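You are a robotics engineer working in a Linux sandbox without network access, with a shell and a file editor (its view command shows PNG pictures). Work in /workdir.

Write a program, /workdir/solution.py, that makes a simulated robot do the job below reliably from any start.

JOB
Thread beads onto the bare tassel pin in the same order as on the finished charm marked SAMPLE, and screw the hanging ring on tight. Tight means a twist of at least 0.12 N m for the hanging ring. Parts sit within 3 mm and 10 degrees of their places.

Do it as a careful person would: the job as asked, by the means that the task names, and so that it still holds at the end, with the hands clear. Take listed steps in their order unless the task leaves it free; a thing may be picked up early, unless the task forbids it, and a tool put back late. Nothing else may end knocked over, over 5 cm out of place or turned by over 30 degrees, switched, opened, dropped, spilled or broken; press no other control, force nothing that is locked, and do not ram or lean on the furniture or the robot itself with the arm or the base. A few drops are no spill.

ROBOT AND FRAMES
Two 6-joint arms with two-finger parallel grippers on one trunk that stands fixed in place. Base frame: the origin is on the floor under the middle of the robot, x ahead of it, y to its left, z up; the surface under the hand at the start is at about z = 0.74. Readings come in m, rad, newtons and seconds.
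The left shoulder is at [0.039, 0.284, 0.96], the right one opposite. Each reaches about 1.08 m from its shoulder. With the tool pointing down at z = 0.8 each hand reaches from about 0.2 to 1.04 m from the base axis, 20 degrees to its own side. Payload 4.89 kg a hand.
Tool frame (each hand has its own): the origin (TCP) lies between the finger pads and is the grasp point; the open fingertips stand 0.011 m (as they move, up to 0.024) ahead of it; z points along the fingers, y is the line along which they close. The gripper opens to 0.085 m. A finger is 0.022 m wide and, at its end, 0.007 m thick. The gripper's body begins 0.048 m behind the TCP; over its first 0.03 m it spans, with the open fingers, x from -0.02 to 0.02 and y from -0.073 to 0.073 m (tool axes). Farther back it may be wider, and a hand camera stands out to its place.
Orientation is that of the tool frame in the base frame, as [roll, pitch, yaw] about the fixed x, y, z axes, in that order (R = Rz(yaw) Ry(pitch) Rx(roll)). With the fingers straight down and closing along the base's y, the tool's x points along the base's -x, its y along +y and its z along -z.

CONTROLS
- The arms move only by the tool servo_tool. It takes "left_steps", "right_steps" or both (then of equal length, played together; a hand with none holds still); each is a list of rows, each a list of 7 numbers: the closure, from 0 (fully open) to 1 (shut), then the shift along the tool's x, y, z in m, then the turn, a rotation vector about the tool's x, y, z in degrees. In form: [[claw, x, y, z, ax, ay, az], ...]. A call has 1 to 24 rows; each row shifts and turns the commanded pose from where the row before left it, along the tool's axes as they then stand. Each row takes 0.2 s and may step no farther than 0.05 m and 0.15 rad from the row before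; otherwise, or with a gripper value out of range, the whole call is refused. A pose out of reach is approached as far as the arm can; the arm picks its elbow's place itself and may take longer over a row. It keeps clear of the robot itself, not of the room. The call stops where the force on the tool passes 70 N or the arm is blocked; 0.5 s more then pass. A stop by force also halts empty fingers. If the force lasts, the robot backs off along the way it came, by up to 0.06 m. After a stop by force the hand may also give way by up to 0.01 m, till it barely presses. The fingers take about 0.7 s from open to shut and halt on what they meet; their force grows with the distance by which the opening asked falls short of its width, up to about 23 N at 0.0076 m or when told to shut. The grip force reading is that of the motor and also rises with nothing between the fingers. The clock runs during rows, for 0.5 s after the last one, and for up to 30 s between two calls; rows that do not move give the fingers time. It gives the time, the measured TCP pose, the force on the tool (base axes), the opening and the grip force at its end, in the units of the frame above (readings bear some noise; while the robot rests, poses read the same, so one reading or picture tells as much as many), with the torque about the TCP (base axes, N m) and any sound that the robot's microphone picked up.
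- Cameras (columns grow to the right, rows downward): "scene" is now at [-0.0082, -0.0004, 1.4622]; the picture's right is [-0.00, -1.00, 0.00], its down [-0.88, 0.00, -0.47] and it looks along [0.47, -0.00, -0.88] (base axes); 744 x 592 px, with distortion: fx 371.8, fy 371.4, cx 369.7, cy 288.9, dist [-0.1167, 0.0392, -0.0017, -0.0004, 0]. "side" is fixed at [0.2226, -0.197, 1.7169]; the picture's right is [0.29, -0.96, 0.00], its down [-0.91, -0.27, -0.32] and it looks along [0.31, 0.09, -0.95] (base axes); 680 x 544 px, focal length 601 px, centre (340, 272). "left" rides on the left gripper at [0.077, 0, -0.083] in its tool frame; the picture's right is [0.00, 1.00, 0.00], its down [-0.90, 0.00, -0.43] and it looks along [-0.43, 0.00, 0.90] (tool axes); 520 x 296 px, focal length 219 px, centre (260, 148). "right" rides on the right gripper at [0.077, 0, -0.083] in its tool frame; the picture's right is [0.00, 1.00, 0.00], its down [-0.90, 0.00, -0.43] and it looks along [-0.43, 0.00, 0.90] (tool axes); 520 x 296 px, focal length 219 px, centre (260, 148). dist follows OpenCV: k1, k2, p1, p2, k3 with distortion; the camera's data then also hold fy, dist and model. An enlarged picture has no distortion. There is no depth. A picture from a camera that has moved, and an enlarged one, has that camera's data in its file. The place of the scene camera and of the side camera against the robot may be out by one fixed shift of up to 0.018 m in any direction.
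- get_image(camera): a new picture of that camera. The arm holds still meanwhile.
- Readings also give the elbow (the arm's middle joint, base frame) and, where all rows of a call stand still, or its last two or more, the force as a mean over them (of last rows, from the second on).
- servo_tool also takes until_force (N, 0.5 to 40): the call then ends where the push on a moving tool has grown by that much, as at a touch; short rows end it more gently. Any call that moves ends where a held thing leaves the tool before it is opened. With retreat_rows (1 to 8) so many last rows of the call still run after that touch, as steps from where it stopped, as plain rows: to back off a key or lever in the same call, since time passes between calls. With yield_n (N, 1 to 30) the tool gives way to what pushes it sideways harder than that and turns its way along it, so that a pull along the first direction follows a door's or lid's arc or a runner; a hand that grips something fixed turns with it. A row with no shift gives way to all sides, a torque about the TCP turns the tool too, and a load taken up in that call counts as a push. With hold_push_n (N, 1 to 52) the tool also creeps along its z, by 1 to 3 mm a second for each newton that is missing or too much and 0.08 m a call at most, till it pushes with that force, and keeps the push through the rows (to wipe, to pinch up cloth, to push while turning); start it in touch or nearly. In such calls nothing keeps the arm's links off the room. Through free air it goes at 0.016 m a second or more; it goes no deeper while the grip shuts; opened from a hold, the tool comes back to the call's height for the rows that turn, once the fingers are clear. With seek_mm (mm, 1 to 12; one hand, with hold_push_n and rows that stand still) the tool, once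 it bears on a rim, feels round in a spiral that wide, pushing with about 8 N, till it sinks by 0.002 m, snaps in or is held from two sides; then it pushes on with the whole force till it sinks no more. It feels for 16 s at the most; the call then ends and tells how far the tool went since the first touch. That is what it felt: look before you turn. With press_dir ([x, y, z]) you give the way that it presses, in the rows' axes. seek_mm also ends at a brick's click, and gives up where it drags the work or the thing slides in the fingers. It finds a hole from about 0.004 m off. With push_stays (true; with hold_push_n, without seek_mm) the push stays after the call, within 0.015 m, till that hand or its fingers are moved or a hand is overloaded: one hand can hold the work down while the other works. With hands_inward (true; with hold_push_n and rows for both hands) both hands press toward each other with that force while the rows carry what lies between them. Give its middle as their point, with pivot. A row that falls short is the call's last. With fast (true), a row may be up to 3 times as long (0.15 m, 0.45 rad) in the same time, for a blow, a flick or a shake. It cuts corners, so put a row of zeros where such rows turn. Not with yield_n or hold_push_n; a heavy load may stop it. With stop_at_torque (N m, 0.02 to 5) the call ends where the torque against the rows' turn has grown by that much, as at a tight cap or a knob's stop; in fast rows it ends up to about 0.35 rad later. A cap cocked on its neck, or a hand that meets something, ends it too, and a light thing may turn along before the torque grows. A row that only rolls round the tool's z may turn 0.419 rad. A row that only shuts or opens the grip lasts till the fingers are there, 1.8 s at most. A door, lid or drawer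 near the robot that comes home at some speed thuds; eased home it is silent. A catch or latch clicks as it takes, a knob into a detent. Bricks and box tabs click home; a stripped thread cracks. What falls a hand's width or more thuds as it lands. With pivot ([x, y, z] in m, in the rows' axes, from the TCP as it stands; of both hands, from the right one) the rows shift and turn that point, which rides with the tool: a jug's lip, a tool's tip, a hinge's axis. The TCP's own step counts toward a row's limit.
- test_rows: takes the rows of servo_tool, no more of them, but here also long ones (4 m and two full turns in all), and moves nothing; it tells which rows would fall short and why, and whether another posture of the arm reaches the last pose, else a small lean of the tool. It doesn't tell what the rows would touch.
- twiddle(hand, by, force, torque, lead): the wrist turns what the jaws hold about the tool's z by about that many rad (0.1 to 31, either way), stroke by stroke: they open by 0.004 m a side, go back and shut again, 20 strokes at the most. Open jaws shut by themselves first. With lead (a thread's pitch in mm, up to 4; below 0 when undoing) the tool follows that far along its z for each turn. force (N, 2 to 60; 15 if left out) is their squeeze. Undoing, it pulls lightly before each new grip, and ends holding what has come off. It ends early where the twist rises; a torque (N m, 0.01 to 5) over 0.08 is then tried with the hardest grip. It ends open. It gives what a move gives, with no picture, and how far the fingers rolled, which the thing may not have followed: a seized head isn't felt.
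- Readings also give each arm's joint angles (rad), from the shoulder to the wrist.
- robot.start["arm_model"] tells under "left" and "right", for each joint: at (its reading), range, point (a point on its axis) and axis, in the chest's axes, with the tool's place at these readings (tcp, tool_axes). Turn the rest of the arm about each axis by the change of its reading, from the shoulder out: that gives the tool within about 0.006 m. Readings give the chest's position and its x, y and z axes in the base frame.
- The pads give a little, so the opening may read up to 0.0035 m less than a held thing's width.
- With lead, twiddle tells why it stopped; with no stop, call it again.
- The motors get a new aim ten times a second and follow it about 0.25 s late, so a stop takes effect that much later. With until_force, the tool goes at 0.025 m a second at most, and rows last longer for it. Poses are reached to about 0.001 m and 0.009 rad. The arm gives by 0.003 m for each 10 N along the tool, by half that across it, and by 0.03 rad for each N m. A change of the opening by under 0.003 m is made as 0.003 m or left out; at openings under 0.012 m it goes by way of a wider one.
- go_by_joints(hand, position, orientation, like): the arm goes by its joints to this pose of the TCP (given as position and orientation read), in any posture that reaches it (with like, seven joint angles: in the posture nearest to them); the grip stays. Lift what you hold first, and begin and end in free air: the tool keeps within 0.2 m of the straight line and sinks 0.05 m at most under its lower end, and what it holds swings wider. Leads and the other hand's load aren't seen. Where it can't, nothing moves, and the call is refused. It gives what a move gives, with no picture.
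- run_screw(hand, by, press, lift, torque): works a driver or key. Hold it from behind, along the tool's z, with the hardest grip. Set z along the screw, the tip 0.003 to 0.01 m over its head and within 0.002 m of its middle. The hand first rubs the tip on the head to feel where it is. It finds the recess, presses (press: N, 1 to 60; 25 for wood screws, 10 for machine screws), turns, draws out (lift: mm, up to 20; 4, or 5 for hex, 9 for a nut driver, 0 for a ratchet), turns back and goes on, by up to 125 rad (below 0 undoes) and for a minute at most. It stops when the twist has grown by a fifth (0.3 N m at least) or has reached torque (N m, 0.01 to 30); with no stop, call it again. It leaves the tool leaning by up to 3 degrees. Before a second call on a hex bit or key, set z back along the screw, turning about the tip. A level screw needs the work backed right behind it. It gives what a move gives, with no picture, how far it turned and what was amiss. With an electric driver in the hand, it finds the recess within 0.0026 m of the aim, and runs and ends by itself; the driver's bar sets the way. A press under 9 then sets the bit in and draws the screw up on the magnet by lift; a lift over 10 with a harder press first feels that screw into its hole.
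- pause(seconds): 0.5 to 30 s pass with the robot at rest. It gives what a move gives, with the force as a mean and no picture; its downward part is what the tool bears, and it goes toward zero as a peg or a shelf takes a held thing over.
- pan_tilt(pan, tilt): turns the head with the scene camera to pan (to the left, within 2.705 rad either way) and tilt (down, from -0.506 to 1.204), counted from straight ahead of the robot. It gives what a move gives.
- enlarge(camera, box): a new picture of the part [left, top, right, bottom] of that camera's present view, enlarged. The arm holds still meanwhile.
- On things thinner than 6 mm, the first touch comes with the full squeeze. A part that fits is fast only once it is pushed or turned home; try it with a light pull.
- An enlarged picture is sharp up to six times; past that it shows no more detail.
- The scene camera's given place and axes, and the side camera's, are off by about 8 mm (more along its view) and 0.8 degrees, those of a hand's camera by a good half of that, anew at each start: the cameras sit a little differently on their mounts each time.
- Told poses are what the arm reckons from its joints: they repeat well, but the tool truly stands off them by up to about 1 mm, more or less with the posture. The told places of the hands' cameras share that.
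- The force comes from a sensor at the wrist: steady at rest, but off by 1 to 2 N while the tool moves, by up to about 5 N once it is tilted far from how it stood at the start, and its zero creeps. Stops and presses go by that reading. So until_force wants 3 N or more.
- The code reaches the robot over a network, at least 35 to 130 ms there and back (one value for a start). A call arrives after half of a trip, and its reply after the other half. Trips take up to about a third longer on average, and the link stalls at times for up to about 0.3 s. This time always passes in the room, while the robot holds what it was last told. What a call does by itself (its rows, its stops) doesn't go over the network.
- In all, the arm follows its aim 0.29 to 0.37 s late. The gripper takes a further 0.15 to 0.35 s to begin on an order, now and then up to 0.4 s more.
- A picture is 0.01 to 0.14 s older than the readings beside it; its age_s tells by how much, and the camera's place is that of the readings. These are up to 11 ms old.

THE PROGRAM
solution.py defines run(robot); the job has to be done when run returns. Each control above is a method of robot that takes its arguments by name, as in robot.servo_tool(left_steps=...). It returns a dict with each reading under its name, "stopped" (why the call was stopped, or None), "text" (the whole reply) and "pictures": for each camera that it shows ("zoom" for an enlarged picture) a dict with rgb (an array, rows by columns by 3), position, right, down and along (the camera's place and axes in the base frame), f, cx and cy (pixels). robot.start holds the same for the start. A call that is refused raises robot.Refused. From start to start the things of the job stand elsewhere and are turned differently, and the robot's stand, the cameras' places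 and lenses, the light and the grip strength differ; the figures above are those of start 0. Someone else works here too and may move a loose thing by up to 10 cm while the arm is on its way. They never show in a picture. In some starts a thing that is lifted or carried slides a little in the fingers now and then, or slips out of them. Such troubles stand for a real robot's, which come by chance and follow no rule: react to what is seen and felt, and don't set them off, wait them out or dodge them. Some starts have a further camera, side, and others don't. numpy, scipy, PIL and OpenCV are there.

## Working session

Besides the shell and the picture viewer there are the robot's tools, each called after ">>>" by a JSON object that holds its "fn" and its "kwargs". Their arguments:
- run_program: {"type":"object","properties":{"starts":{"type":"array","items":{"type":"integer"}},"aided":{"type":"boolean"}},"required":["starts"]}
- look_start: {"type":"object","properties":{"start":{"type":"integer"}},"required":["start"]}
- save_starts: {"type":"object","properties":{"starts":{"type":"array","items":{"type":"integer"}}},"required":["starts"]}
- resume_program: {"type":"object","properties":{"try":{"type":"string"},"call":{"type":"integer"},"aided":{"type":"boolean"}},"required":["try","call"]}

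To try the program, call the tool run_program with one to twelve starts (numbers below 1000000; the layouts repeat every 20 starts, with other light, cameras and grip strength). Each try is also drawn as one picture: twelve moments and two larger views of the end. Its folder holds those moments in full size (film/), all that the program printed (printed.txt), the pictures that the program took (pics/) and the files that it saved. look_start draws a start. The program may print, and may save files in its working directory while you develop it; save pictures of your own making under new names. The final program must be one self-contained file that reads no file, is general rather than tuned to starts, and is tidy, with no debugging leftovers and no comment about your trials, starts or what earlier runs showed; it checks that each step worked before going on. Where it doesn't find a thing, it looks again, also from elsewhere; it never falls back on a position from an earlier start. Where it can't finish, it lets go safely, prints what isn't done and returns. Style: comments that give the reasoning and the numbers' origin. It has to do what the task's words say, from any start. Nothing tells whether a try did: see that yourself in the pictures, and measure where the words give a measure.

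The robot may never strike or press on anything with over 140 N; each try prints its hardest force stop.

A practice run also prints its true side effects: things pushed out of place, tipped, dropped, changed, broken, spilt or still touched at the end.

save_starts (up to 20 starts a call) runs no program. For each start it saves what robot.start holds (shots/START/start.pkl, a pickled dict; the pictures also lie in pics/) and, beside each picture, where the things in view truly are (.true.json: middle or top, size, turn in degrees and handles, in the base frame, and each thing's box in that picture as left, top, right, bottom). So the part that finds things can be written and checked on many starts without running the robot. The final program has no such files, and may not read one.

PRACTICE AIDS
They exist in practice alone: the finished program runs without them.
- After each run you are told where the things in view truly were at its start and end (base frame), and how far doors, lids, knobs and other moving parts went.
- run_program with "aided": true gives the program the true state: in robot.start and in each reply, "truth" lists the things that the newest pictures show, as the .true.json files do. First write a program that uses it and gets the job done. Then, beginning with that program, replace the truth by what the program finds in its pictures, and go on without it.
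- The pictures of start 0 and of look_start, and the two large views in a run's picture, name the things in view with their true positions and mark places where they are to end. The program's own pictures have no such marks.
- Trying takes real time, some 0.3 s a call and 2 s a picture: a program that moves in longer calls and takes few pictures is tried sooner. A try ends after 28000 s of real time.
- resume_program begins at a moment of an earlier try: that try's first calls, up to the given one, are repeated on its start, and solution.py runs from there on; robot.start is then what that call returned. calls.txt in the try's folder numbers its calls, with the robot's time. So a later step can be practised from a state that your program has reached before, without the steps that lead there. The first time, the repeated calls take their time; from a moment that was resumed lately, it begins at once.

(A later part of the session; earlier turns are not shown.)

```bash
cd /workdir; wc -l dev/parts/*; cat dev/parts/00_head* dev/parts/10_geometry* dev/parts/20_pictures*
```

```text
   29 dev/parts/00_head.py
   86 dev/parts/10_geometry.py
  183 dev/parts/20_pictures.py
  105 dev/parts/25_parts.py
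  280 dev/parts/30_arm.py
   29 dev/parts/40_desk.py
  241 dev/parts/45_find.py
  193 dev/parts/50_scene.py
   71 dev/parts/60_grips.py
  378 dev/parts/70_job.py
 1595 total
"""Thread the beads onto the tassel pin in the sample's order and screw the hanging ring on."""
import copy
from contextlib import contextmanager
from dataclasses import dataclass
from functools import cached_property, partial
from itertools import islice

import cv2
import numpy as np
from scipy.spatial.transform import Rotation, Slerp

X, Y, Z = np.eye(3)
MM, DEG = 0.001, np.pi / 180

DESK = 0.74         # height of the desk, as stated
OPEN = 0.0852       # the gap that the fully open fingers read
MARGIN = 0.025      # room kept on free moves: model errors of 5 mm plus cut corners


class Trouble(Exception):
    """A step did not work."""


class Slipped(Trouble):
    """What the hand held has left it."""


class Hopeless(Trouble):
    """Trying again would not help."""


# ---------------------------------------------------------------- geometry

def turn(vector):
    """Rotation matrices for rotation vectors."""
    return Rotation.from_rotvec(vector).as_matrix()


def angle(R):
    """How far rotation matrices turn."""
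    return np.arccos(np.clip((np.trace(R, axis1=-2, axis2=-1) - 1) / 2, -1, 1))


def length(v):
    return np.linalg.norm(v, axis=-1)


def unit(v):
    return v / np.maximum(length(v), 1e-12)[..., None]


def dot(a, b):
    return (a * b).sum(-1)


def heading(yaw):
    """Level unit vectors."""
    return np.stack([np.cos(yaw), np.sin(yaw), np.zeros_like(yaw)], -1)


def swing(a, b):
    """The least rotation that takes the direction a to b."""
    return turn(unit(np.cross(a, b)) * np.arccos(np.clip(dot(a, b), -1, 1))[..., None])


def grid(*axes):
    """Every combination of the given values, one flat array for each axis."""
    return [values.ravel() for values in np.meshgrid(*axes, indexing="ij")]


def line(start, goal):
    """Poses along a straight move, close enough together to check for collisions."""
    (p, R), (q, S) = start, goal
    spin = Rotation.from_matrix(R.T @ S).as_rotvec()
    share = np.linspace(0, 1, 2 + int(max(length(q - p) / 0.008, length(spin) / 0.04)))[:, None]
    return p + share * (q - p), R @ turn(share * spin)


def join(*parts):
    """Chain paths, outlines or sets of balls, which all are pairs of arrays."""
    return np.concatenate([a for a, _ in parts]), np.concatenate([b for _, b in parts])


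class Block:
    """An obstacle: a box with rounded edges. Without width it is a rod or a ball."""

    def __init__(self, origin, axes, low, high, radius=0.0):
        low, high = np.asarray(low, float), np.asarray(high, float)
        self.centre, self.axes = origin + axes @ (low + high) / 2, axes
        self.half, self.radius = (high - low) / 2, radius

    @classmethod
    def rod(cls, a, b, radius):
        along = unit(b - a)
        return cls(a, swing(Z, along), (0, 0, 0), (0, 0, length(b - a)), radius)

    def distance(self, points):
        outside = np.maximum(np.abs((points - self.centre) @ self.axes) - self.half, 0)
        return np.sqrt(np.einsum("...i,...i", outside, outside)) - self.radius


def nearest(blocks, points):
    """The distance of each point from the nearest block."""
    least = np.full(points.shape[:-1], np.inf)
    for block in blocks:
        least = np.minimum(least, block.distance(points))
    return least


def in_sight(blocks, eyes, points):
    """Whether no block stands between an eye and a point; either may be many."""
    reach = np.arange(0.012, 0.42, 0.008)[:, None]  # nothing on the desk is higher than 0.27 m
    span = (eyes - points)[..., None, :]
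    probes = points[..., None, :] + unit(span) * np.minimum(reach, length(span)[..., None])
    return nearest(blocks, probes).min(-1) > 0.004


# ---------------------------------------------------------------- pictures

def pick(image, uv):
    """An image's values at any array of pixel places."""
    flat = np.asarray(uv, np.float32).reshape(-1, 2)
    sheet = np.resize(flat, (len(flat) // 1024 + 1, 1024, 2))  # remap wants a 2-D map
    values = cv2.remap(image, sheet, None, cv2.INTER_LINEAR, borderMode=cv2.BORDER_REPLICATE)
    return values.reshape(sheet.size // 2, -1)[:len(flat)].reshape(np.shape(uv)[:-1] + image.shape[2:])


def tint(rgb):
    """Colours as log ratios red/green and blue/green, which light and shade leave alone, and
    a log lightness that counts for less."""
    log = np.log(np.asarray(rgb, np.float32) + 4)
    return np.stack([log[..., 0] - log[..., 1], log[..., 2] - log[..., 1], 0.4 * log.mean(-1)], -1)


class View:
    """A picture with the pinhole camera that took it: its eye, and axes right, down, along."""

    def __init__(self, picture, eye, axes):
        self.rgb, self.f = picture["rgb"], picture["f"]
        self.centre = np.array([picture["cx"], picture["cy"]]) - 0.5
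        self.eye, self.axes = eye, axes

    def within(self, p, R):
        """The same view, told in the frame of a pose."""
        view = copy.copy(self)
        view.eye, view.axes = (self.eye - p) @ R, R.T @ self.axes
        return view

    def project(self, points):
        seen = (points - self.eye) @ self.axes
        return seen[..., :2] / np.maximum(seen[..., 2:], 1e-3) * self.f + self.centre

    def ray(self, uv):
        xy = (uv - self.centre) / self.f
        return np.concatenate([xy, np.ones_like(xy[..., :1])], -1) @ self.axes.T

    def at_height(self, uv, z):
        """Where pixels' rays meet a level plane."""
        ray = self.ray(uv)
        return self.eye + ray * (z - self.eye[2]) / ray[..., 2:]

    def inside(self, uv, border=2):
        return ((uv > border) & (uv < np.array(self.rgb.shape[1::-1]) - 1 - border)).all(-1)

    @cached_property
    def edges(self):
        """The colour gradient's tensor (xx - yy, 2 xy, xx + yy), scaled so that 1 stands well
        above the picture's grain. The root evens out light and dark parts."""
        image = cv2.GaussianBlur(np.sqrt(self.rgb.astype(np.float32) + 8), (0, 0), 1.0)
        gx, gy = cv2.Sobel(image, cv2.CV_32F, 1, 0), cv2.Sobel(image, cv2.CV_32F, 0, 1)
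        xx, xy, yy = dot(gx, gx), dot(gx, gy), dot(gy, gy)
        return np.dstack([xx - yy, 2 * xy, xx + yy]) / (6 * np.median(xx + yy) + 1e-6)

    def across(self, uv, normal):
        """The strength of edges that lie across a normal, and that of all edges there."""
        edge, (nu, nv) = pick(self.edges, uv), np.moveaxis(normal, -1, 0)
        return edge[..., 0] * (nu * nu - nv * nv) + edge[..., 1] * 2 * nu * nv, edge[..., 2]

    def agreement(self, uv, normal):
        """1 on a clear edge that runs as expected, 0 on none, -1 on one that crosses it."""
        strength, total = self.across(uv, normal)
        return strength / (total + 1)

    def trace(self, outline, t, R):
        """The points of a body's outline that are in the picture, their pixels and normals.
        An outline gives points and tangents in the body's frame for an eye in that frame."""
        points, tangents = outline((self.eye - t) @ R)
        points = t + points @ R.T
        uv = self.project(points)
        run = unit(self.project(points + 1e-4 * tangents @ R.T) - uv)
        keep = self.inside(uv)
        return points[keep], uv[keep], run[keep, ::-1] * (-1, 1)


def matches(views, outline, t, R, shifts):
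    """How well a body's outline agrees with the edges in the views, up to 1, for each shift."""
    scores = []
    for view in views:
        points, _, normal = view.trace(outline, t, R)
        scores.append(view.agreement(view.project(points + shifts[:, None]), normal))
    scores = np.concatenate(scores, 1)
    return scores.sum(1) / max(scores.shape[1], 20)


def match(views, outline, t, R):
    return matches(views, outline, t, R, np.zeros((1, 3)))[0]


def search(views, outline, t, R, shifts):
    """The place that matches best among many near t."""
    return t + shifts[matches(views, outline, t, R, shifts).argmax()]


def lattice(step, *spans):
    """Shifts on a grid, out to the given vectors and their opposites."""
    counts = [np.linspace(-1, 1, 2 * int(np.ceil(length(span) / step)) + 1) for span in spans]
    return np.stack(grid(*counts), -1) @ np.array(spans)


def fit(views, outline, t0, R0, slack, reaches=(6, 4, 3, 2, 1.5, 1.5)):
    """Draw a body's outline onto the edges of the views, and give its pose and its match.

    Each outline point looks along its normal for an edge, within ever fewer pixels, and a
    robust least-squares step moves the body. slack says how far it may plausibly be off:
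    three shifts and three turns, along and about the axes of the views' frame."""
    change, prior = np.zeros(6), 1 / np.square(slack)
    for reach in reaches:
        t, R = t0 + change[:3], turn(change[3:]) @ R0
        slopes, misses, weights = [], [], []
        for view in views:
            points, uv, normal = view.trace(outline, t, R)
            if len(uv) == 0:
                continue
            offset = np.arange(-reach - 0.5, reach + 0.51, 0.5)
            strength, _ = view.across(uv[:, None] + offset[:, None] * normal[:, None], normal[:, None])
            strength = np.log1p(np.maximum(strength, 0))
            left, middle, right = strength[:, :-2], strength[:, 1:-1], strength[:, 2:]
            worth = (((middle >= left) & (middle > right)) * np.minimum(middle, 2.5)
                     * np.exp(-0.5 * (offset[1:-1] / reach) ** 2))
            best = np.arange(len(uv)), worth.argmax(1)
            bend = np.minimum(left[best] - 2 * middle[best] + right[best], -1e-6)
            misses.append(offset[1:-1][best[1]] + np.clip((left - right)[best] / bend / 4, -0.25, 0.25))
            weights.append(np.minimum(worth[best], 1))
            seen = (points - view.eye) @ view.axes
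            slope = np.c_[normal, -dot(normal, seen[:, :2]) / seen[:, 2]] @ view.axes.T * view.f / seen[:, 2:]
            slopes.append(np.c_[slope, np.cross(points - t, slope)])
        if not slopes:
            break
        slope, miss, weight = map(np.concatenate, (slopes, misses, weights))
        step = np.zeros(6)
        for _ in range(4):
            # The 4 allows for neighbouring points erring together.
            heavy = slope.T * weight / (1 + (3 * (miss - slope @ step) / reach) ** 2) / 4
            step = np.linalg.solve(heavy @ slope + np.diag(prior), heavy @ miss - prior * change)
        change += step
    t, R = t0 + change[:3], turn(change[3:]) @ R0
    return t, R, match(views, outline, t, R)


def segments(pairs, step):
    """Points and tangents along straight edges."""
    parts = []
    for a, b in np.asarray(pairs, float):
        count = max(2, int(length(b - a) / step))
        parts.append((a + np.outer((np.arange(count) + 0.5) / count, b - a), np.tile(unit(b - a), (count, 1))))
    return join(*parts)


def circle(radius, height, count):
    around = np.arange(count) * 2 * np.pi / count
    return radius * heading(around) + height * Z, heading(around + np.pi / 2)


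def box_edges(low, high, eye):
    """The edges of a box that can be seen from an eye."""
    ends, pairs = np.array([low, high], float), []
    for k, a, b in zip(*grid(range(3), (0, 1), (0, 1))):
        i, j = (k + 1) % 3, (k + 2) % 3
        if (eye[i] - ends[a, i]) * (2 * a - 1) > 0 or (eye[j] - ends[b, j]) * (2 * b - 1) > 0:
            edge = ends.copy()
            edge[:, i], edge[:, j] = ends[a, i], ends[b, j]
            pairs.append(edge)
    return pairs


def silhouette(cloud, eye, count):
    """Points and tangents round a convex cloud as an eye sees it."""
    look = unit(cloud.mean(0) - eye)
    frame = swing(Z, look)
    seen = (cloud - eye) @ frame
    flat = seen[:, :2] / seen[:, 2:]
    hull = cv2.convexHull((flat * 1e3).astype(np.float32), returnPoints=False).ravel()
    hull = np.r_[hull, hull[0]]
    way = np.r_[0, np.cumsum(length(np.diff(flat[hull], axis=0)))]
    marks = (np.arange(count) + 0.5) * way[-1] / count
    k = np.searchsorted(way, marks) - 1
    run = cloud[hull[k + 1]] - cloud[hull[k]]
    return cloud[hull[k]] + run * ((marks - way[k]) / np.diff(way)[k])[:, None], unit(run)
```

```bash
cd /workdir; cat dev/parts/25_parts* dev/parts/30_arm*
```

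```text
# ---------------------------------------------------------------- beads and ring

@dataclass(frozen=True)
class Kind:
    """A kind of bead: a barrel about z with two flat faces, its middle at the origin."""
    name: str
    width: float
    height: float
    face: float     # width of the flat faces
    colour: tuple   # its tint, with the lightness counted from that of the ground

    @cached_property
    def cloud(self):
        """Points on the surface; its profile is a circular arc."""
        bulge, half = (self.width - self.face) / 2 + 1e-6, self.height / 2
        arc = (half ** 2 + bulge ** 2) / (2 * bulge)
        return np.vstack([circle(self.width / 2 - arc + np.sqrt(arc ** 2 - z ** 2), z, 40)[0]
                          for z in np.linspace(-half, half, 9)])

    def unlike(self, tints):
        """How far tints lie from this kind's, in units of the spread between lamps and cameras.
        The strength of a colour and its lightness vary more than its hue."""
        hue = np.array([*self.colour[:2], 0])
        axes = np.array([unit(hue), np.cross(Z, unit(hue)), Z])
        return length((tints - self.colour) @ axes.T / (0.15 + 0.25 * length(hue), 0.14 + 0.04 * length(hue), 0.2))

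    def outline(self, eye):
        """The silhouette and, on a face that looks toward the eye, its rim and the hole's."""
        parts = [silhouette(self.cloud, eye, 48)]
        if abs(eye[2]) - self.height / 2 > 0.2 * length(eye):
            z = np.sign(eye[2]) * self.height / 2
            parts += [circle(self.face / 2, z, 20), circle(MOUTH / 2, z, 14)]
        return join(*parts)


class Ring(Kind):
    """The hanging ring: a cap, which is its barrel, under a loop in the x-z plane."""
    LOOP, WIRE, RISE = 8.6 * MM, 1.9 * MM, 17.7 * MM    # the loop's radii; its middle over the cap's
    SPAN = 2 * (LOOP + WIRE)

    @cached_property
    def wire(self):
        """Points along the middle of the wire, and its tangents."""
        points, tangents = (part[:, [0, 2, 1]] for part in circle(self.LOOP, 0, 32))
        return points + self.RISE * Z, tangents

    @cached_property
    def loop(self):
        """Points on the loop's outer side."""
        rims = [circle(self.LOOP + self.WIRE * np.cos(a), self.WIRE * np.sin(a), 48)[0] for a in np.linspace(-1.6, 1.6, 9)]
        return np.vstack(rims)[:, [0, 2, 1]] + self.RISE * Z

    def outline(self, eye):
        """The cap's silhouette and nearer rim and the loop's outer and inner edge, less what is hidden."""
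        middle, tangents = self.wire
        edge = self.WIRE * unit(np.cross(tangents, eye - middle))
        inward = dot(edge, self.RISE * Z - middle) / (self.WIRE * self.LOOP)
        inner = np.abs(inward) > 0.25   # seen edge-on, the loop shows no opening
        points, tangents = join(silhouette(self.cloud, eye, 32), silhouette(self.loop, eye, 48),
                                circle(self.width / 2, np.sign(eye[2]) * self.height / 2, 20),
                                ((middle + edge * np.sign(inward)[:, None])[inner], tangents[inner]))
        balls, radii = join((middle, np.full(len(middle), self.WIRE)), ([np.zeros(3)], [self.width / 2]))
        sight, toward = unit(eye - points)[:, None], balls - points[:, None]
        hidden = ((dot(toward, sight) > radii) & (length(np.cross(toward, sight)) < 0.85 * radii)).any(1)
        return points[~hidden], tangents[~hidden]


MOUTH = 6.6 * MM    # a bead's hole is 4 mm wide and opens out to this
# Sizes in mm and tints, as measured in close pictures.
KINDS = [Kind(name, width * MM, height * MM, face * MM, colour) for name, width, height, face, colour in [
    ("gold spacer", 19, 9, 16.7, (0.33, -0.88, -0.16)),
    ("red barrel", 21, 18, 16.2, (1.12, -0.33, -0.26)),
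    ("long amber", 27, 30, 18.2, (0.64, -1.15, -0.1)),
    ("black disc", 23, 9, 20.3, (0.08, -0.08, -0.25)),
    ("rose quartz", 24, 20, 13.6, (0.37, -0.08, 0.1)),
    ("white disc", 23, 9, 20.3, (0.04, -0.1, 0.28)),
    ("green jade", 19, 14, 14.1, (-0.55, -0.38, -0.14)),
    ("blue barrel", 21, 18, 16.2, (-0.19, 0.52, -0.21)),
    ("purple amethyst", 24, 20, 13.6, (0.41, 0.53, -0.15))]]
RING = Ring("hanging ring", 15 * MM, 12 * MM, 15 * MM, (0.4, -0.98, -0.23))


@dataclass(eq=False)
class Thing:
    """A bead or the ring, with its pose."""
    kind: Kind
    t: np.ndarray
    R: np.ndarray

    def balls(self):
        kind = self.kind
        if kind is RING:
            points, radii = np.outer((0, kind.RISE), Z), np.array([kind.width, kind.SPAN]) / 2
        else:
            points, radii = np.outer((-1, 1), Z) * max(kind.height - kind.face, 0) / 2, np.full(2, kind.width / 2)
        return self.t + points @ self.R.T, radii

    @property
    def middle(self):
        return self.balls()[0].mean(0)

    def blocks(self):
        return [Block.rod(point, point, radius) for point, radius in zip(*self.balls())]


# ---------------------------------------------------------------- the arms

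# The hand camera as stated: its eye, and its axes right, down and along, in the tool frame.
CAMERA = np.array([0.077, 0, -0.083]), turn(-25.5 * DEG * Y) @ turn(90 * DEG * Z)
# The fingers fill the lower part of its picture, so it is aimed by a ray 13.5 degrees higher.
GAZE = turn(-12 * DEG * Y) @ Z


def fingertip(gap):
    """How far the fingertips stand ahead of the TCP. The fingers swing on 57.5 mm links,
    which gives the stated 11 mm when open and 24 mm when shut."""
    return np.sqrt(0.0575 ** 2 - (gap / 2 - 0.0057) ** 2) - 0.033


def balls(rods):
    """Balls that fill rods, each given as (end, end, radius) in mm."""
    filled = []
    for a, b, radius in rods:
        count = 1 + int(np.ceil(length(np.subtract(b, a)) / max(1.2 * radius, 4)))
        filled.append((np.linspace(a, b, count) * MM, np.full(count, radius * MM)))
    return join(*filled)


def hand_shape(gap):
    """The gripper with its camera as balls in the tool frame. The sizes are the stated ones,
    filled out from pictures of one hand taken by the other."""
    inner, tip = gap / 2 / MM, fingertip(gap) / MM
    finger = [((-11, y, tip), (11, y, tip), 0) for y in (inner, inner + 7.5)]
    finger += [((x, inner + 4, tip - 4), (x, inner + 4, tip - 36), 4) for x in (-7, 7)]
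    finger += [((0, inner + 8, tip - 15), (0, inner + 8, tip - 35), 7),
               ((0, inner + 22, tip - 46), (0, 58, -68), 13)]
    finger += [((x, inner + 14, tip - 50), (x, 22, -55), 7) for x in (-13, 13)]
    body = [((x, -32, -58), (x, 32, -58), 10) for x in (-10, 10)]
    body += [((0, -24, -82), (0, 24, -82), 24), ((0, 0, -118), (0, 0, -160), 42),
             ((-43, 0, -102), (-43, 0, -102), 28),      # the box behind the palm
             ((82, 0, -100), (45, 0, -118), 22)]        # the camera and its bracket
    points, radii = balls(finger)
    body = [(a, b, radius + 4) for a, b, radius in body]    # the body is known less well
    return join((points, radii), (points * (1, -1, 1), radii), balls(body))


class Arm:
    """One arm: its kinematics, its way through the room, and its moves.

    A posture is (swing, lift, elbow, pitch, bend, roll): the six joints, except that the
    pitch of the wrist is counted from the level and the bend from the arm's plane."""

    # Link lengths and offsets, from arm_model.
    UPPER, FORE, SIDE, WRIST, TOOL = 0.425, 0.392, 0.134, 0.100, 0.242
    # Joint ranges, narrowed to keep off the stretched and the folded elbow and the flat wrist.
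    LOW = np.array([-2.0, -1.2, 0.22, -1.2, -1.15, -3.0])
    HIGH = np.array([2.0, 1.9, 2.62, 1.65, 1.15, 3.0])

    def __init__(self, robot, name):
        self.robot, self.name = robot, name
        self.inward = 1 if name == "right" else -1
        self.shoulder = np.array([0.06, -0.42 * self.inward, 0.96])
        self.opening = OPEN     # what the fingers were last told
        self.held = None        # the thing between them, in the tool frame
        self.attitude = None    # the tool's orientation when it took that thing
        self.mount = CAMERA     # the camera's eye and axes in the tool frame
        self.note(robot.start)

    def note(self, reply):
        self.p = np.array(reply[self.name + "_position"])
        self.R = Rotation.from_euler("xyz", reply[self.name + "_orientation"]).as_matrix()
        self.gap = reply[self.name + "_finger_gap"]
        self.force = np.array(reply[self.name + "_contact_force"])
        self.torque = np.array(reply[self.name + "_torque"])

    @property
    def pose(self):
        return self.p, self.R

    def posture(self, p, R):
        """Inverse kinematics, elbow up as at the start. NaN where the pose is out of reach."""
        x, z = R[..., 0], R[..., 2]
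        centre = p - self.TOOL * z - self.shoulder
        with np.errstate(invalid="ignore"):
            yaw = (np.arctan2(centre[..., 1], centre[..., 0])
                   - self.inward * np.arcsin(self.SIDE / length(centre[..., :2])))
            out, side = heading(yaw), heading(yaw + np.pi / 2)
            ahead = unit(np.cross(z, side))
            wrist = centre - self.WRIST * ahead
            far, high = dot(wrist, out), wrist[..., 2]
            elbow = np.arccos((far ** 2 + high ** 2 - self.UPPER ** 2 - self.FORE ** 2)
                              / (2 * self.UPPER * self.FORE))
            lift = np.arctan2(far, high) - np.arctan2(self.FORE * np.sin(elbow),
                                                      self.UPPER + self.FORE * np.cos(elbow))
            return np.stack([yaw, lift, elbow, np.arctan2(ahead[..., 2], dot(ahead, out)),
                             np.arcsin(dot(z, side)),
                             np.arctan2(dot(np.cross(x, ahead), z), -dot(x, ahead))], -1)

    def skeleton(self, q):
        """Forward kinematics: the TCP's pose, and the links as rods (end, end, radius)."""
        out, side = heading(q[..., 0]), heading(q[..., 0] + np.pi / 2)
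        lift, elbow, pitch, bend, roll = (q[..., i, None] for i in range(1, 6))
        joint = self.shoulder + self.UPPER * (np.sin(lift) * out + np.cos(lift) * Z)
        wrist = joint + self.FORE * (np.sin(lift + elbow) * out + np.cos(lift + elbow) * Z)
        ahead = np.cos(pitch) * out + np.sin(pitch) * Z
        z = np.cos(bend) * np.cross(side, ahead) + np.sin(bend) * side
        x = np.sin(roll) * np.cross(ahead, z) - np.cos(roll) * ahead
        offset = self.inward * self.SIDE * side
        centre = wrist + offset + self.WRIST * ahead
        links = [(self.shoulder + offset, joint + offset, 0.065), (joint + offset, joint, 0.065),
                 (joint, wrist, 0.045), (wrist - 0.1 * offset, wrist + offset, 0.047),
                 (wrist + offset, centre, 0.047), (centre - 0.02 * z, centre + 0.07 * z, 0.047)]
        return centre + self.TOOL * z, np.stack([x, np.cross(z, x), z], -1), links

    def blocks(self):
        """This arm as an obstacle to the other."""
        p, R, links = self.skeleton(self.posture(*self.pose))
        return [Block.rod(*link) for link in links] + [
            Block(p, R, (-0.06, -0.075, -0.17), (0.095, 0.075, 0.025))]

    def room(self, blocks, p, R, gap=None, load=None, spare=0.04):
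        """For each pose, the least distance of the arm, the hand and a load from the blocks. It is
        -1 where the arm folds too near to itself, or has less than spare rad left in a joint."""
        q = self.posture(p, R)
        able = ((q > self.LOW + spare) & (q < self.HIGH - spare)).all(-1)
        room = np.full(able.shape, -1.0)
        if not able.any():
            return room
        p, R, links = self.skeleton(q[able])
        points, radii = hand_shape(self.gap if gap is None else gap)
        if load:
            points, radii = join((points, radii), load.balls())
        hand = p[:, None] + points @ R.swapaxes(1, 2)
        share = np.linspace(0, 1, 9)[:, None]
        limbs = np.concatenate([a[:, None] + share * (b - a)[:, None] for a, b, _ in links], 1)
        thick = np.repeat([radius for _, _, radius in links], len(share))
        least = (nearest(blocks, np.concatenate([hand, limbs], 1)) - np.r_[radii, thick]).min(1)
        # The controller stops the hand about 5 cm short of the arm's own long links.
        bulk, own = radii > 0.015, slice(0, 3 * len(share))
        fold = length(hand[:, bulk, None] - limbs[:, None, own]) - radii[bulk, None] - thick[own]
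        room[able] = np.where(fold.min((1, 2)) > 0.032 + spare / 10, least, -1)
        return room

    def travel(self, p, R):
        """How far the joints have to turn from here to each pose; the small ones count less."""
        change = self.posture(p, R) - self.posture(*self.pose)
        return length(change * (1, 1, 1, 0.5, 0.5, 0.3))

    def raised(self, p, R, height):
        """The pose lifted to a height, and drawn toward the shoulder if reach demands it."""
        inward = unit((self.shoulder - p) * (1, 1, 0))
        for pull in np.arange(0, 0.3, 0.02):
            top = np.array([p[0], p[1], max(p[2], height)]) + pull * inward
            if self.posture(top, R)[2] > self.LOW[2] + 0.02:
                break
        return top, R

    def route(self, blocks, goal):
        """A clear path to a pose, or None: up, across by the joints and down, as low as will do.
        It keeps MARGIN off everything, except close to ends that are themselves tighter. Along
        a wall the elbow may stay that tight, so high paths are also tried with no more room."""
        room = partial(self.room, blocks, load=self.held, spare=0)
        ends = np.clip(room(*map(np.array, zip(self.pose, goal))), -0.02, MARGIN)
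        if ends[1] < 0:
            return None
        heights = np.r_[0, DESK + np.arange(0.1, 0.66, 0.05)]
        for height, gain in [(height, 0.15) for height in heights] + [(height, 0) for height in heights[6:]]:
            up, down = self.raised(*self.pose, height), self.raised(*goal, height)
            a, b = self.posture(*up), self.posture(*down)
            if np.isnan(a + b).any():
                continue
            across = self.skeleton(np.linspace(a, b, 2 + int(length(b - a) / 0.015)))[:2]
            p, R = join(line(self.pose, up), across, line(down, goal))
            need = (ends + gain * length((p[:, None] - p[[0, -1]])[..., :2])).min(1)
            if (room(p, R) > np.minimum(need - 2 * MM, MARGIN)).all():
                return p, R
        return None

    @staticmethod
    def waypoints(path, step, spin):
        """A path thinned to evenly spaced poses at most about step and spin apart."""
        p, R = path
        effort = np.maximum(length(np.diff(p, axis=0)) / step, angle(R[:-1].swapaxes(1, 2) @ R[1:]) / spin)
        total = np.r_[0, np.cumsum(effort + 1e-9)]
        marks = np.linspace(0, total[-1], 1 + int(np.ceil(total[-1])))[1:]
        places = np.stack([np.interp(marks, total, axis) for axis in p.T], 1)
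        return list(zip(places, Slerp(total, Rotation.from_matrix(R))(marks).as_matrix()))

    def rows(self, poses):
        """The rows that lead from the present pose through these."""
        rows = []
        for (p, R), (q, S) in zip([self.pose] + poses, poses):
            spin = Rotation.from_matrix(R.T @ S).as_rotvec(degrees=True)
            rows.append(np.r_[1 - self.opening / OPEN, (q - p) @ R, spin].tolist())
        return rows

    def able(self, path):
        """The robot's own word on whether the arm can follow a path."""
        p, R = path
        keep = np.linspace(0, len(p) - 1, 21).round().astype(int)[1:]
        reply = self.robot.test_rows(**{self.name + "_steps": self.rows(list(zip(p[keep], R[keep])))})
        return self.name + " hand would fall short" not in reply

    def play(self, rows, **options):
        """Run rows. Tells whether a touch or a twist that was asked for ended them."""
        reply = self.robot.servo_tool(**{self.name + "_steps": rows}, **options)
        self.note(reply)
        why = reply["stopped"] or ""
        if "left the tool" in why:
            raise Slipped("it slipped out of the fingers")
        if why and "asked" not in why:
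            raise Trouble(f"the {self.name} arm was stopped: {why}")
        return bool(why)

    def follow(self, path, step=0.04, spin=0.13, **options):
        """Go along a path, step and spin a row. Tells whether a touch ended the move."""
        poses = self.waypoints(path, step, spin)
        for first in range(0, len(poses), 24):
            part = poses[first:first + 24]
            if self.play(self.rows(part), **options):
                return True
            if length(self.p - part[-1][0]) > 0.006:
                raise Trouble(f"the {self.name} arm fell short")
        return False

    def straight(self, p, R=None, **options):
        return self.follow(line(self.pose, (p, self.R if R is None else R)), **options)

    def fingers(self, opening):
        """Open or shut, and wait until the fingers are there."""
        self.opening = min(opening, OPEN)
        self.play(self.rows([self.pose]))

    def view(self, point, zoom):
        """A new picture, enlarged round a point."""
        eye, axes = self.p + self.R @ self.mount[0], self.R @ self.mount[1]
        told = self.robot.start["pictures"][self.name]
        whole = np.array(told["rgb"].shape[1::-1])
        size = np.floor(whole / zoom)
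        corner = np.clip(View(told, eye, axes).project(point) - size / 2, 0, whole - size).round()
        reply = self.robot.enlarge(camera=self.name, box=np.r_[corner, corner + size].astype(int).tolist())
        return View(reply["pictures"]["zoom"], eye, axes)

    def close_up(self, point):
        """A picture that spans about 7 cm from top to bottom at a point."""
        return self.view(point, np.clip(length(self.p + self.R @ self.mount[0] - point) / 0.05, 1, 6))

    def sees(self, points):
        """Whether points in the tool frame are in the camera's field, clear of the hand and its load."""
        inner, tip = self.gap / 2, fingertip(self.gap)
        parts = [((-0.02, -0.075, -0.1), (0.02, 0.075, -0.02))]
        parts += [((-0.011, y, -0.02), (0.011, y + 0.015, tip)) for y in (inner, -inner - 0.015)]
        blocks = [Block(np.zeros(3), np.eye(3), *part) for part in parts] + (self.held.blocks() if self.held else [])
        view = View(self.robot.start["pictures"][self.name], *self.mount)
        return view.inside(view.project(points), 10) & in_sight(blocks, view.eye, points)

    def calibrate(self):
        """Find how the camera truly sits, from where it sees the open finger pads. The stated
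        mount is off by several mm, more than a bead's hole allows. Tells whether that worked."""
        def views(zoom, *aims):
            return [self.view(self.p + self.R @ aim, zoom).within(self.p, self.R) for aim in aims]

        self.mount, t, R = CAMERA, np.zeros(3), np.eye(3)
        pads = [(0.011, side * OPEN / 2, 0) for side in (-1, 1)]
        for seen, step, spans in ((views(1, np.zeros(3)), 1.5, (12, 12, 21)), (views(2.5, *pads), 0.4, (2, 2, 4))):
            t = search(seen, pad_outline, t, R, lattice(step * MM, *(CAMERA[1] * spans * MM).T))
            t, R, score = fit(seen, pad_outline, t, R, [0.01] * 6, (3, 2, 2, 1.5))
        if score > 0.65:    # a right fit matches 0.85 or better
            self.mount = R.T @ (CAMERA[0] - t), R.T @ CAMERA[1]
        return score > 0.65

    def vantages(self, blocks, target, distance, toward):
        """Poses that aim the camera at a point from a distance. The cost grows with the way there
        and with the angle to the direction toward. Gives (cost, arm, pose, eye) for each."""
        tilt, bearing, spin = grid(np.arange(0, 61, 12) * DEG, np.arange(0, 360, 30) * DEG,
                                   np.arange(0, 360, 30) * DEG)
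        lean = turn(tilt[:, None] * heading(bearing))
        R = lean @ turn((spin + tilt)[:, None] * Z) @ turn(np.pi * Y) @ swing(GAZE, Z)
        eye = target + distance * lean[..., 2]
        p = eye - R @ self.mount[0]
        good = self.room(blocks, p, R) > MARGIN
        cost = 3 * length(lean[..., 2] - unit(toward)) + self.travel(p, R)
        return [(cost[i], self, (p[i], R[i]), eye[i]) for i in np.flatnonzero(good)]
```

```bash
cd /workdir; cat dev/parts/40_desk* dev/parts/45_find*
```

```text
# ---------------------------------------------------------------- the workplace

# A stand's boxes in mm, from its middle on the desk with x toward the back wall: base, top
# plate and the tassel's red head. These are fitted to close pictures.
STAND = np.array([[(-31.5, -44.5, 0), (31.5, 44.5, 12)], [(-19, -40, 88), (19, 40, 105)],
                  [(-11, -11, 105), (11, 11, 111.5)]]) * MM
TABS = np.array([(-12, -67, 0), (12, 67, 1.5)]) * MM    # the brass strip that screws it down
POSTS = np.array([(-10, -36, 0), (10, 36, 88)]) * MM    # two posts with the tassel between
LABEL = np.array([(-56, -42, 0), (-31, 42, 28)]) * MM   # the card SAMPLE
BOARD = np.array([(-95, -95, 0), (95, 95, 6)]) * MM     # the grey bead board
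FOOT, TIP = 0.1115, 0.237                               # where the bare pin begins and ends

# The room round the pin's stand, in m and in its frame, measured in the scene pictures:
# back wall, right wall, window sill, window frame, the stationery, and the poster.
ROOM = np.array([[(0.26, -2, -1), (1, 2, 2)], [(-2, -1, -1), (1, -0.52, 2)],
                 [(0.205, 0.05, 0.14), (1, 2, 0.2)], [(0.225, 0.07, 0.2), (1, 2, 2)],
                 [(-0.24, 0.335, 0), (1, 2, 0.05)], [(0.1, 0.48, 0), (1, 2, 0.32)]])
FREE = np.array([(-0.24, -0.52), (0.26, 0.335)])        # the desk's free top, where things lie

DESK_TOP = Block(DESK * Z, np.eye(3), (-3, -3, -1), (3, 3, 0))
# The robot's own platform and the pole of its head.
TRUNK = [Block(np.zeros(3), np.eye(3), (-0.14, -0.57, 0), (0.17, 0.57, 0.80), 0.01),
         Block.rod(np.array([-0.04, 0, 0.8]), np.array([-0.04, 0, 1.5]), 0.09)]


def stand_blocks(t, R):
    return [Block(t, R, low, high, 1 * MM) for low, high in (*STAND, POSTS)]


# ---------------------------------------------------------------- finding things in pictures

# How far a fit may move what stands flat on the desk: shifts in m, turns in rad.
LEVEL = (0.01, 0.01, 1e-5, 1e-5, 1e-5, 0.1)
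# Log ratios red/green and blue/green, as measured in pictures.
TASSEL, GREY = (0.8, -0.15), (0.0, 0.0)


def hunt(views, probes, places, yaws, count):
    """The count most likely poses of a fixture, by colour alone. Each probe is a shade, a
    point of the fixture, and +1 if the shade belongs there or -1 if it doesn't."""
    turns = turn(yaws[:, None] * Z)
    score = np.zeros((len(yaws), len(places)))
    for view in views:
        colour = tint(cv2.blur(view.rgb, (3, 3)))[..., :2]
        likeness = {shade: cv2.blur(np.exp(-np.square(length(colour - np.float32(shade)) / 0.25)), (5, 5))
                    for shade, _, _ in probes}
        shown = view.inside(view.project(places), -40)
        for shade, point, sign in probes if shown.any() else ():
            uv = view.project(places[shown] + (turns @ point)[:, None])
            score[:, shown] += sign * pick(likeness[shade], uv) * view.inside(uv)
    poses = []
    for _ in range(count):
        yaw, place = np.unravel_index(score.argmax(), score.shape)
        poses.append((places[place], turns[yaw]))
        score[:, length(places - places[place]) < 0.03] = -np.inf
    return poses


def settle(view, outline, t, R, within, yaw=9):
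    """Fit what stands flat on the desk, from a guess so many m and degrees off."""
    shifts = lattice(2.5 * length(t - view.eye) / view.f, within * X, within * Y)
    turns = turn(np.outer(np.arange(-yaw, yaw + 1, 3) * DEG, Z)) @ R
    guesses = [(search([view], outline, t, S, shifts), S) for S in turns]
    t, R = max(guesses, key=lambda pose: match([view], outline, *pose))
    return fit([view], outline, t, R, LEVEL, (3, 2, 2, 1.5))


def pad_outline(_eye):
    """The open finger pads in the tool frame: the light strip along the side that faces the
    camera, and the rim of the gripping face. Sizes in mm, fitted to close pictures."""
    edges = [[(x, y, -7), (x, y, -36)] for x, y in ((11, 0.3), (11, 1.9), (11, 7), (-11, 0.3))]
    edges += [[(11, 2.7, z), (11, 6.2, z)] for z in (-2.6, -37)] * 4    # short, so they count more
    edges += [[(-6, 0.3, 0.7), (6, 0.3, 0.7)], [(-9, 0.3, -37), (9, 0.3, -37)]]
    edges = np.array(edges) * MM + (0, OPEN / 2, fingertip(OPEN))
    return segments(np.r_[edges, edges * (1, -1, 1)], 1 * MM)


def stand_outline(eye):
    """The edges of a stand and its two tabs that its own boxes don't hide."""
    edges = [edge for low, high in STAND for edge in box_edges(low, high, eye)]
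    (_, _, _), (x, y, z) = TABS
    for side in (-1, 1):
        corners = np.array([(x, STAND[0, 1, 1], z), (x, y, z), (-x, y, z), (-x, STAND[0, 1, 1], z)]) * (1, side, 1)
        edges += list(zip(corners, corners[1:]))
    points, tangents = segments(edges, 4 * MM)
    probes = points[:, None] + unit(eye - points)[:, None] * np.arange(0.003, 0.16, 0.006)[:, None]
    hidden = nearest([Block(np.zeros(3), np.eye(3), low, high) for low, high in STAND], probes).min(1) == 0
    return points[~hidden], tangents[~hidden]


def board_outline(_eye):
    corners = BOARD[1] * [(1, 1, 1), (1, -1, 1), (-1, -1, 1), (-1, 1, 1), (1, 1, 1)]
    return segments(list(zip(corners, corners[1:])), 8 * MM)


# A stand shows the red tassel along its middle, and no red round that.
STAND_PROBES = [(TASSEL, height * Z + shift, -0.25 if shift.any() else 1)
                for height in (0.03, 0.045, 0.06, 0.075, FOOT) for shift in 0.022 * np.array([0 * X, X, -X, Y, -Y])]
# The board is grey just inside each edge and not outside.
BOARD_PROBES = [(GREY, turn(side * DEG * Z) @ (BOARD[1, 0] - 0.008 * sign, along, 0), sign)
                for side in range(0, 360, 90) for along in (-0.07, 0.07) for sign in (-1, 1)]


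def spots(view):
    """Places on the desk where something bead-sized differs from its surroundings, the clearest
    first. Asking that it differ in ten of twelve directions rules out the wood's grain and the
    board's edges and corners. The faintest bead, the black disc in glare, differs by 0.09."""
    cell = 2 * MM
    x, y = np.meshgrid(np.arange(0.1, 1.25, cell), np.arange(-0.9, 0.9, cell))
    places = np.dstack([x, y, np.full_like(x, DESK + 0.01)])
    shown = view.inside(view.project(places), 0)
    left, top, wide, high = cv2.boundingRect(shown.astype(np.uint8))
    if min(wide, high) < 10:
        return []
    places, shown = (array[top:top + high, left:left + wide] for array in (places, shown))
    colour = cv2.medianBlur(pick(tint(cv2.blur(view.rgb, (2, 2))), view.project(places)), 5)
    cells = np.dstack(np.meshgrid(range(wide), range(high)))
    around = 0.023 / cell * heading(np.arange(12) * 30 * DEG)[:, :2]
    contrast = np.sort([length(colour - pick(colour, cells + step)) for step in around], 0)[2]
    contrast = cv2.GaussianBlur(cv2.erode(contrast * shown, np.ones((3, 3))), (0, 0), 2)
    peak = (contrast > 0.07) & (contrast == cv2.dilate(contrast, np.ones((13, 13))))
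    return places[peak][np.argsort(-contrast[peak])]


def ground_light(view):
    return np.median(tint(view.rgb[::4, ::4])[..., 2])


def thing_tint(view, thing):
    """The tint of a thing's darker third, since glare can bleach a whole flat face."""
    rim = silhouette(thing.kind.cloud, (view.eye - thing.t) @ thing.R, 32)[0] @ thing.R.T
    points = thing.t + np.multiply.outer(np.arange(0.4, 0.96, 0.05), rim).reshape(-1, 3)
    pixels = tint(pick(view.rgb, view.project(points)))
    darker = pixels[np.argsort(pixels[:, 2])[len(pixels) // 20:len(pixels) * 7 // 20]]
    return np.median(darker, 0) - ground_light(view) * Z


def evidence(view, outline, t, R):
    """Clear edges count for a pose and missing ones against it. A mean would favour poses
    that show little but their silhouette."""
    return (view.agreement(*view.trace(outline, t, R)[1:]) - 0.3).sum()


def resting_turns(kind):
    """The ways in which a thing may rest: upright, leaning on the board's edge, or lying."""
    if kind is RING:
        lying = turn(104 * DEG * Y) @ turn(90 * DEG * Z)    # on its cap's rim and its loop's end
        return [turn(yaw * DEG * Z) for yaw in range(0, 180, 15)] + [
            turn(yaw * DEG * Z) @ lying for yaw in range(0, 360, 10)]
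    return [np.eye(3)] + [turn(yaw * DEG * Z) @ turn(tilt * DEG * Y)
                          for tilt, yaws in ((20, range(0, 360, 45)), (90, range(0, 180, 15))) for yaw in yaws]


def locate(view, kind, place, floor):
    """The best pose for a thing of this kind with its middle near a place, and its match."""
    def worth(pose):
        return evidence(view, kind.outline, *pose[:2]) + 3 * (pose[1][2, 2] > 0.99)     # most stand upright

    shifts = lattice(2.5 * length(place - view.eye) / view.f, 8 * MM * X, 8 * MM * Y)
    guesses, fits = [], []
    for R in resting_turns(kind):
        leaning = 0.5 < R[2, 2] < 0.99
        height = (DESK if leaning else floor) - (kind.cloud @ R.T)[:, 2].min()
        middle = Thing(kind, np.zeros(3), R).middle
        t = view.at_height(view.project(place), height + middle[2]) - middle
        guesses.append((search([view], kind.outline, t, R, shifts), R))
    for t, R in sorted(guesses, key=worth)[-4:]:
        tilt = 1e-3 if R[2, 2] > 0.99 else 0.1
        fits.append(fit([view], kind.outline, t, R, (0.003, 0.003, 0.0003, tilt, tilt, 0.2), (3, 2, 1.5, 1.5)))
    t, R, score = max(fits, key=worth)
    return Thing(kind, t, R), score


def identify(view, place, floor, kinds=(*KINDS, RING)):
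    """The thing near a place in a close picture, by shape and colour together, or None.
    True fits are worth 0.5 to 0.95; fits to the wood's grain stay under 0.35."""
    patch = tint(pick(view.rgb, view.project(place + lattice(2 * MM, 0.01 * X, 0.01 * Y))))
    best, most = None, 0.42
    for kind in kinds:
        patch[:, 2] = kind.colour[2]
        if np.percentile(kind.unlike(patch), 10) < 1.5:     # enough of its hue to be worth a fit
            thing, score = locate(view, kind, place, floor)
            miss = kind.unlike(thing_tint(view, thing))
            if miss < 2.5 and score - 0.2 * miss > most:
                best, most = thing, score - 0.2 * miss
    return best


def find_held(view, held, gap, way):
    """Where a thing sits between the pads, and its match; all in the tool frame. The pads centre
    it, but it may have turned about the line of closing and slid along them. One picture tells
    too little of the distance, so it has to be told which way it can have slid."""
    def outline(eye):
        points, tangents = held.kind.outline(eye)
        keep = np.abs(points @ held.R[1]) < gap / 2 - 0.8 * MM     # the pads hide its sides
        return points[keep], tangents[keep]

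    def worth(guess):
        """Most of the time nothing has moved."""
        return (evidence(view, outline, *guess[:2]) - 0.3 * length(guess[0] - t) / MM
                - 0.1 * angle(R.T @ guess[1]) / DEG)

    way = unit(way * (1, 0, 1))
    frame = np.stack([np.cross(Y, way), Y, way], 1)
    view, t, R = view.within(np.zeros(3), frame), held.t * (1, 0, 1) @ frame, frame.T @ held.R
    shifts = lattice(0.4 * MM, 0.4 * MM * Y, 10 * MM * Z)
    guesses = [(search([view], outline, t, S, shifts), S) for S in turn(np.outer(range(-48, 49, 4), DEG * Y)) @ R]
    fits = [fit([view], outline, *guess, (1e-5, 0.0005, 0.002, 0.05, 0.05, 0.05), (3, 2, 1.5, 1.5))
            for guess in sorted(guesses, key=worth)[-3:] + [(t, R)]]
    t, R, score = max(fits, key=worth)
    return Thing(held.kind, frame @ t, frame @ R), score


def rod_outline(low, high, eye):
    """Both sides of the 3 mm pin, between two heights counted from its tip."""
    side = 1.5 * MM * unit(np.cross(Z, eye))
    return segments([(sign * side + low * Z, sign * side + high * Z) for sign in (-1, 1)], 0.6 * MM)


def pin_outline(bare, eye):
    """The top of the pin: so much bare rod, which ends in a cone 3 mm long."""
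    cone = np.vstack([circle(0.6 * MM, 0, 16)[0], circle(1.5 * MM, -3 * MM, 16)[0]])
    points, tangents = silhouette(cone, eye, 24)
    keep = points[:, :2] @ unit(eye[:2]) < 0.3 * MM     # the near side lies against the rod
    return join((points[keep], tangents[keep]), rod_outline(-min(bare, 0.012), -3 * MM, eye))


def find_tip(view, guess, bare, within):
    """The pin's tip near a guess, and its match. Its height is known, its lean is not. Brass on
    wood makes a faint cone, so it also counts that the rod's sides go no farther."""
    outline, upright = partial(pin_outline, bare), np.eye(3)
    shifts = lattice(1.5 * length(guess - view.eye) / view.f, within * X, within * Y)
    beyond = matches([view], partial(rod_outline, 0, 0.007), guess, upright, shifts)
    worth = matches([view], outline, guess, upright, shifts) - 0.7 * np.maximum(beyond, 0)
    t = guess + shifts[np.argmax(worth - 0.25 * (length(shifts) / within) ** 2)]
    t, _, score = fit([view], outline, t, upright, (0.0005, 0.0005, 1e-5, 0.02, 0.02, 1e-5), (2, 1.5, 1.5))
    return t, score


def flank_outline(kind, eye):
    """The lower part of a bead's silhouette, which the bead above it leaves free."""
    points, tangents = silhouette(kind.cloud, eye, 64)
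    keep = points[:, 2] < 0.3 * kind.height
    return points[keep], tangents[keep]


def read_stack(view, foot):
    """The beads on a pin from the bottom up, in a picture from the side. Each is the kind whose
    flanks and colour fit best on top of those before it. The ring or the bare pin ends it."""
    stack, light = [], ground_light(view)
    facing = np.arctan2(*(view.eye - foot)[1::-1])
    shifts = lattice(0.4 * MM, 2 * MM * heading(facing + np.pi / 2), 2 * MM * Z)
    front = heading(facing + np.arange(-50, 51, 10) * DEG)
    while foot[2] < DESK + TIP - 0.012:    # the last 8 mm are for the ring
        options = []
        for kind in KINDS:
            outline = partial(flank_outline, kind)
            t = search([view], outline, foot + kind.height / 2 * Z, np.eye(3), shifts)
            skin = t + 0.48 * kind.width * front + np.outer((-0.2, 0, 0.2), kind.height * Z)[:, None]
            colour = np.median(tint(pick(view.rgb, view.project(skin))), (0, 1)) - light * Z
            options.append((match([view], outline, t, np.eye(3)) - 0.2 * kind.unlike(colour), kind, t))
        worth, kind, t = max(options, key=lambda option: option[0])
        if worth < 0.25:
            break
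        stack.append(kind)
        # The height is reckoned from the beads' sizes, so that errors don't add up.
        foot = np.r_[t[:2], foot[2] + kind.height]
    return stack
```

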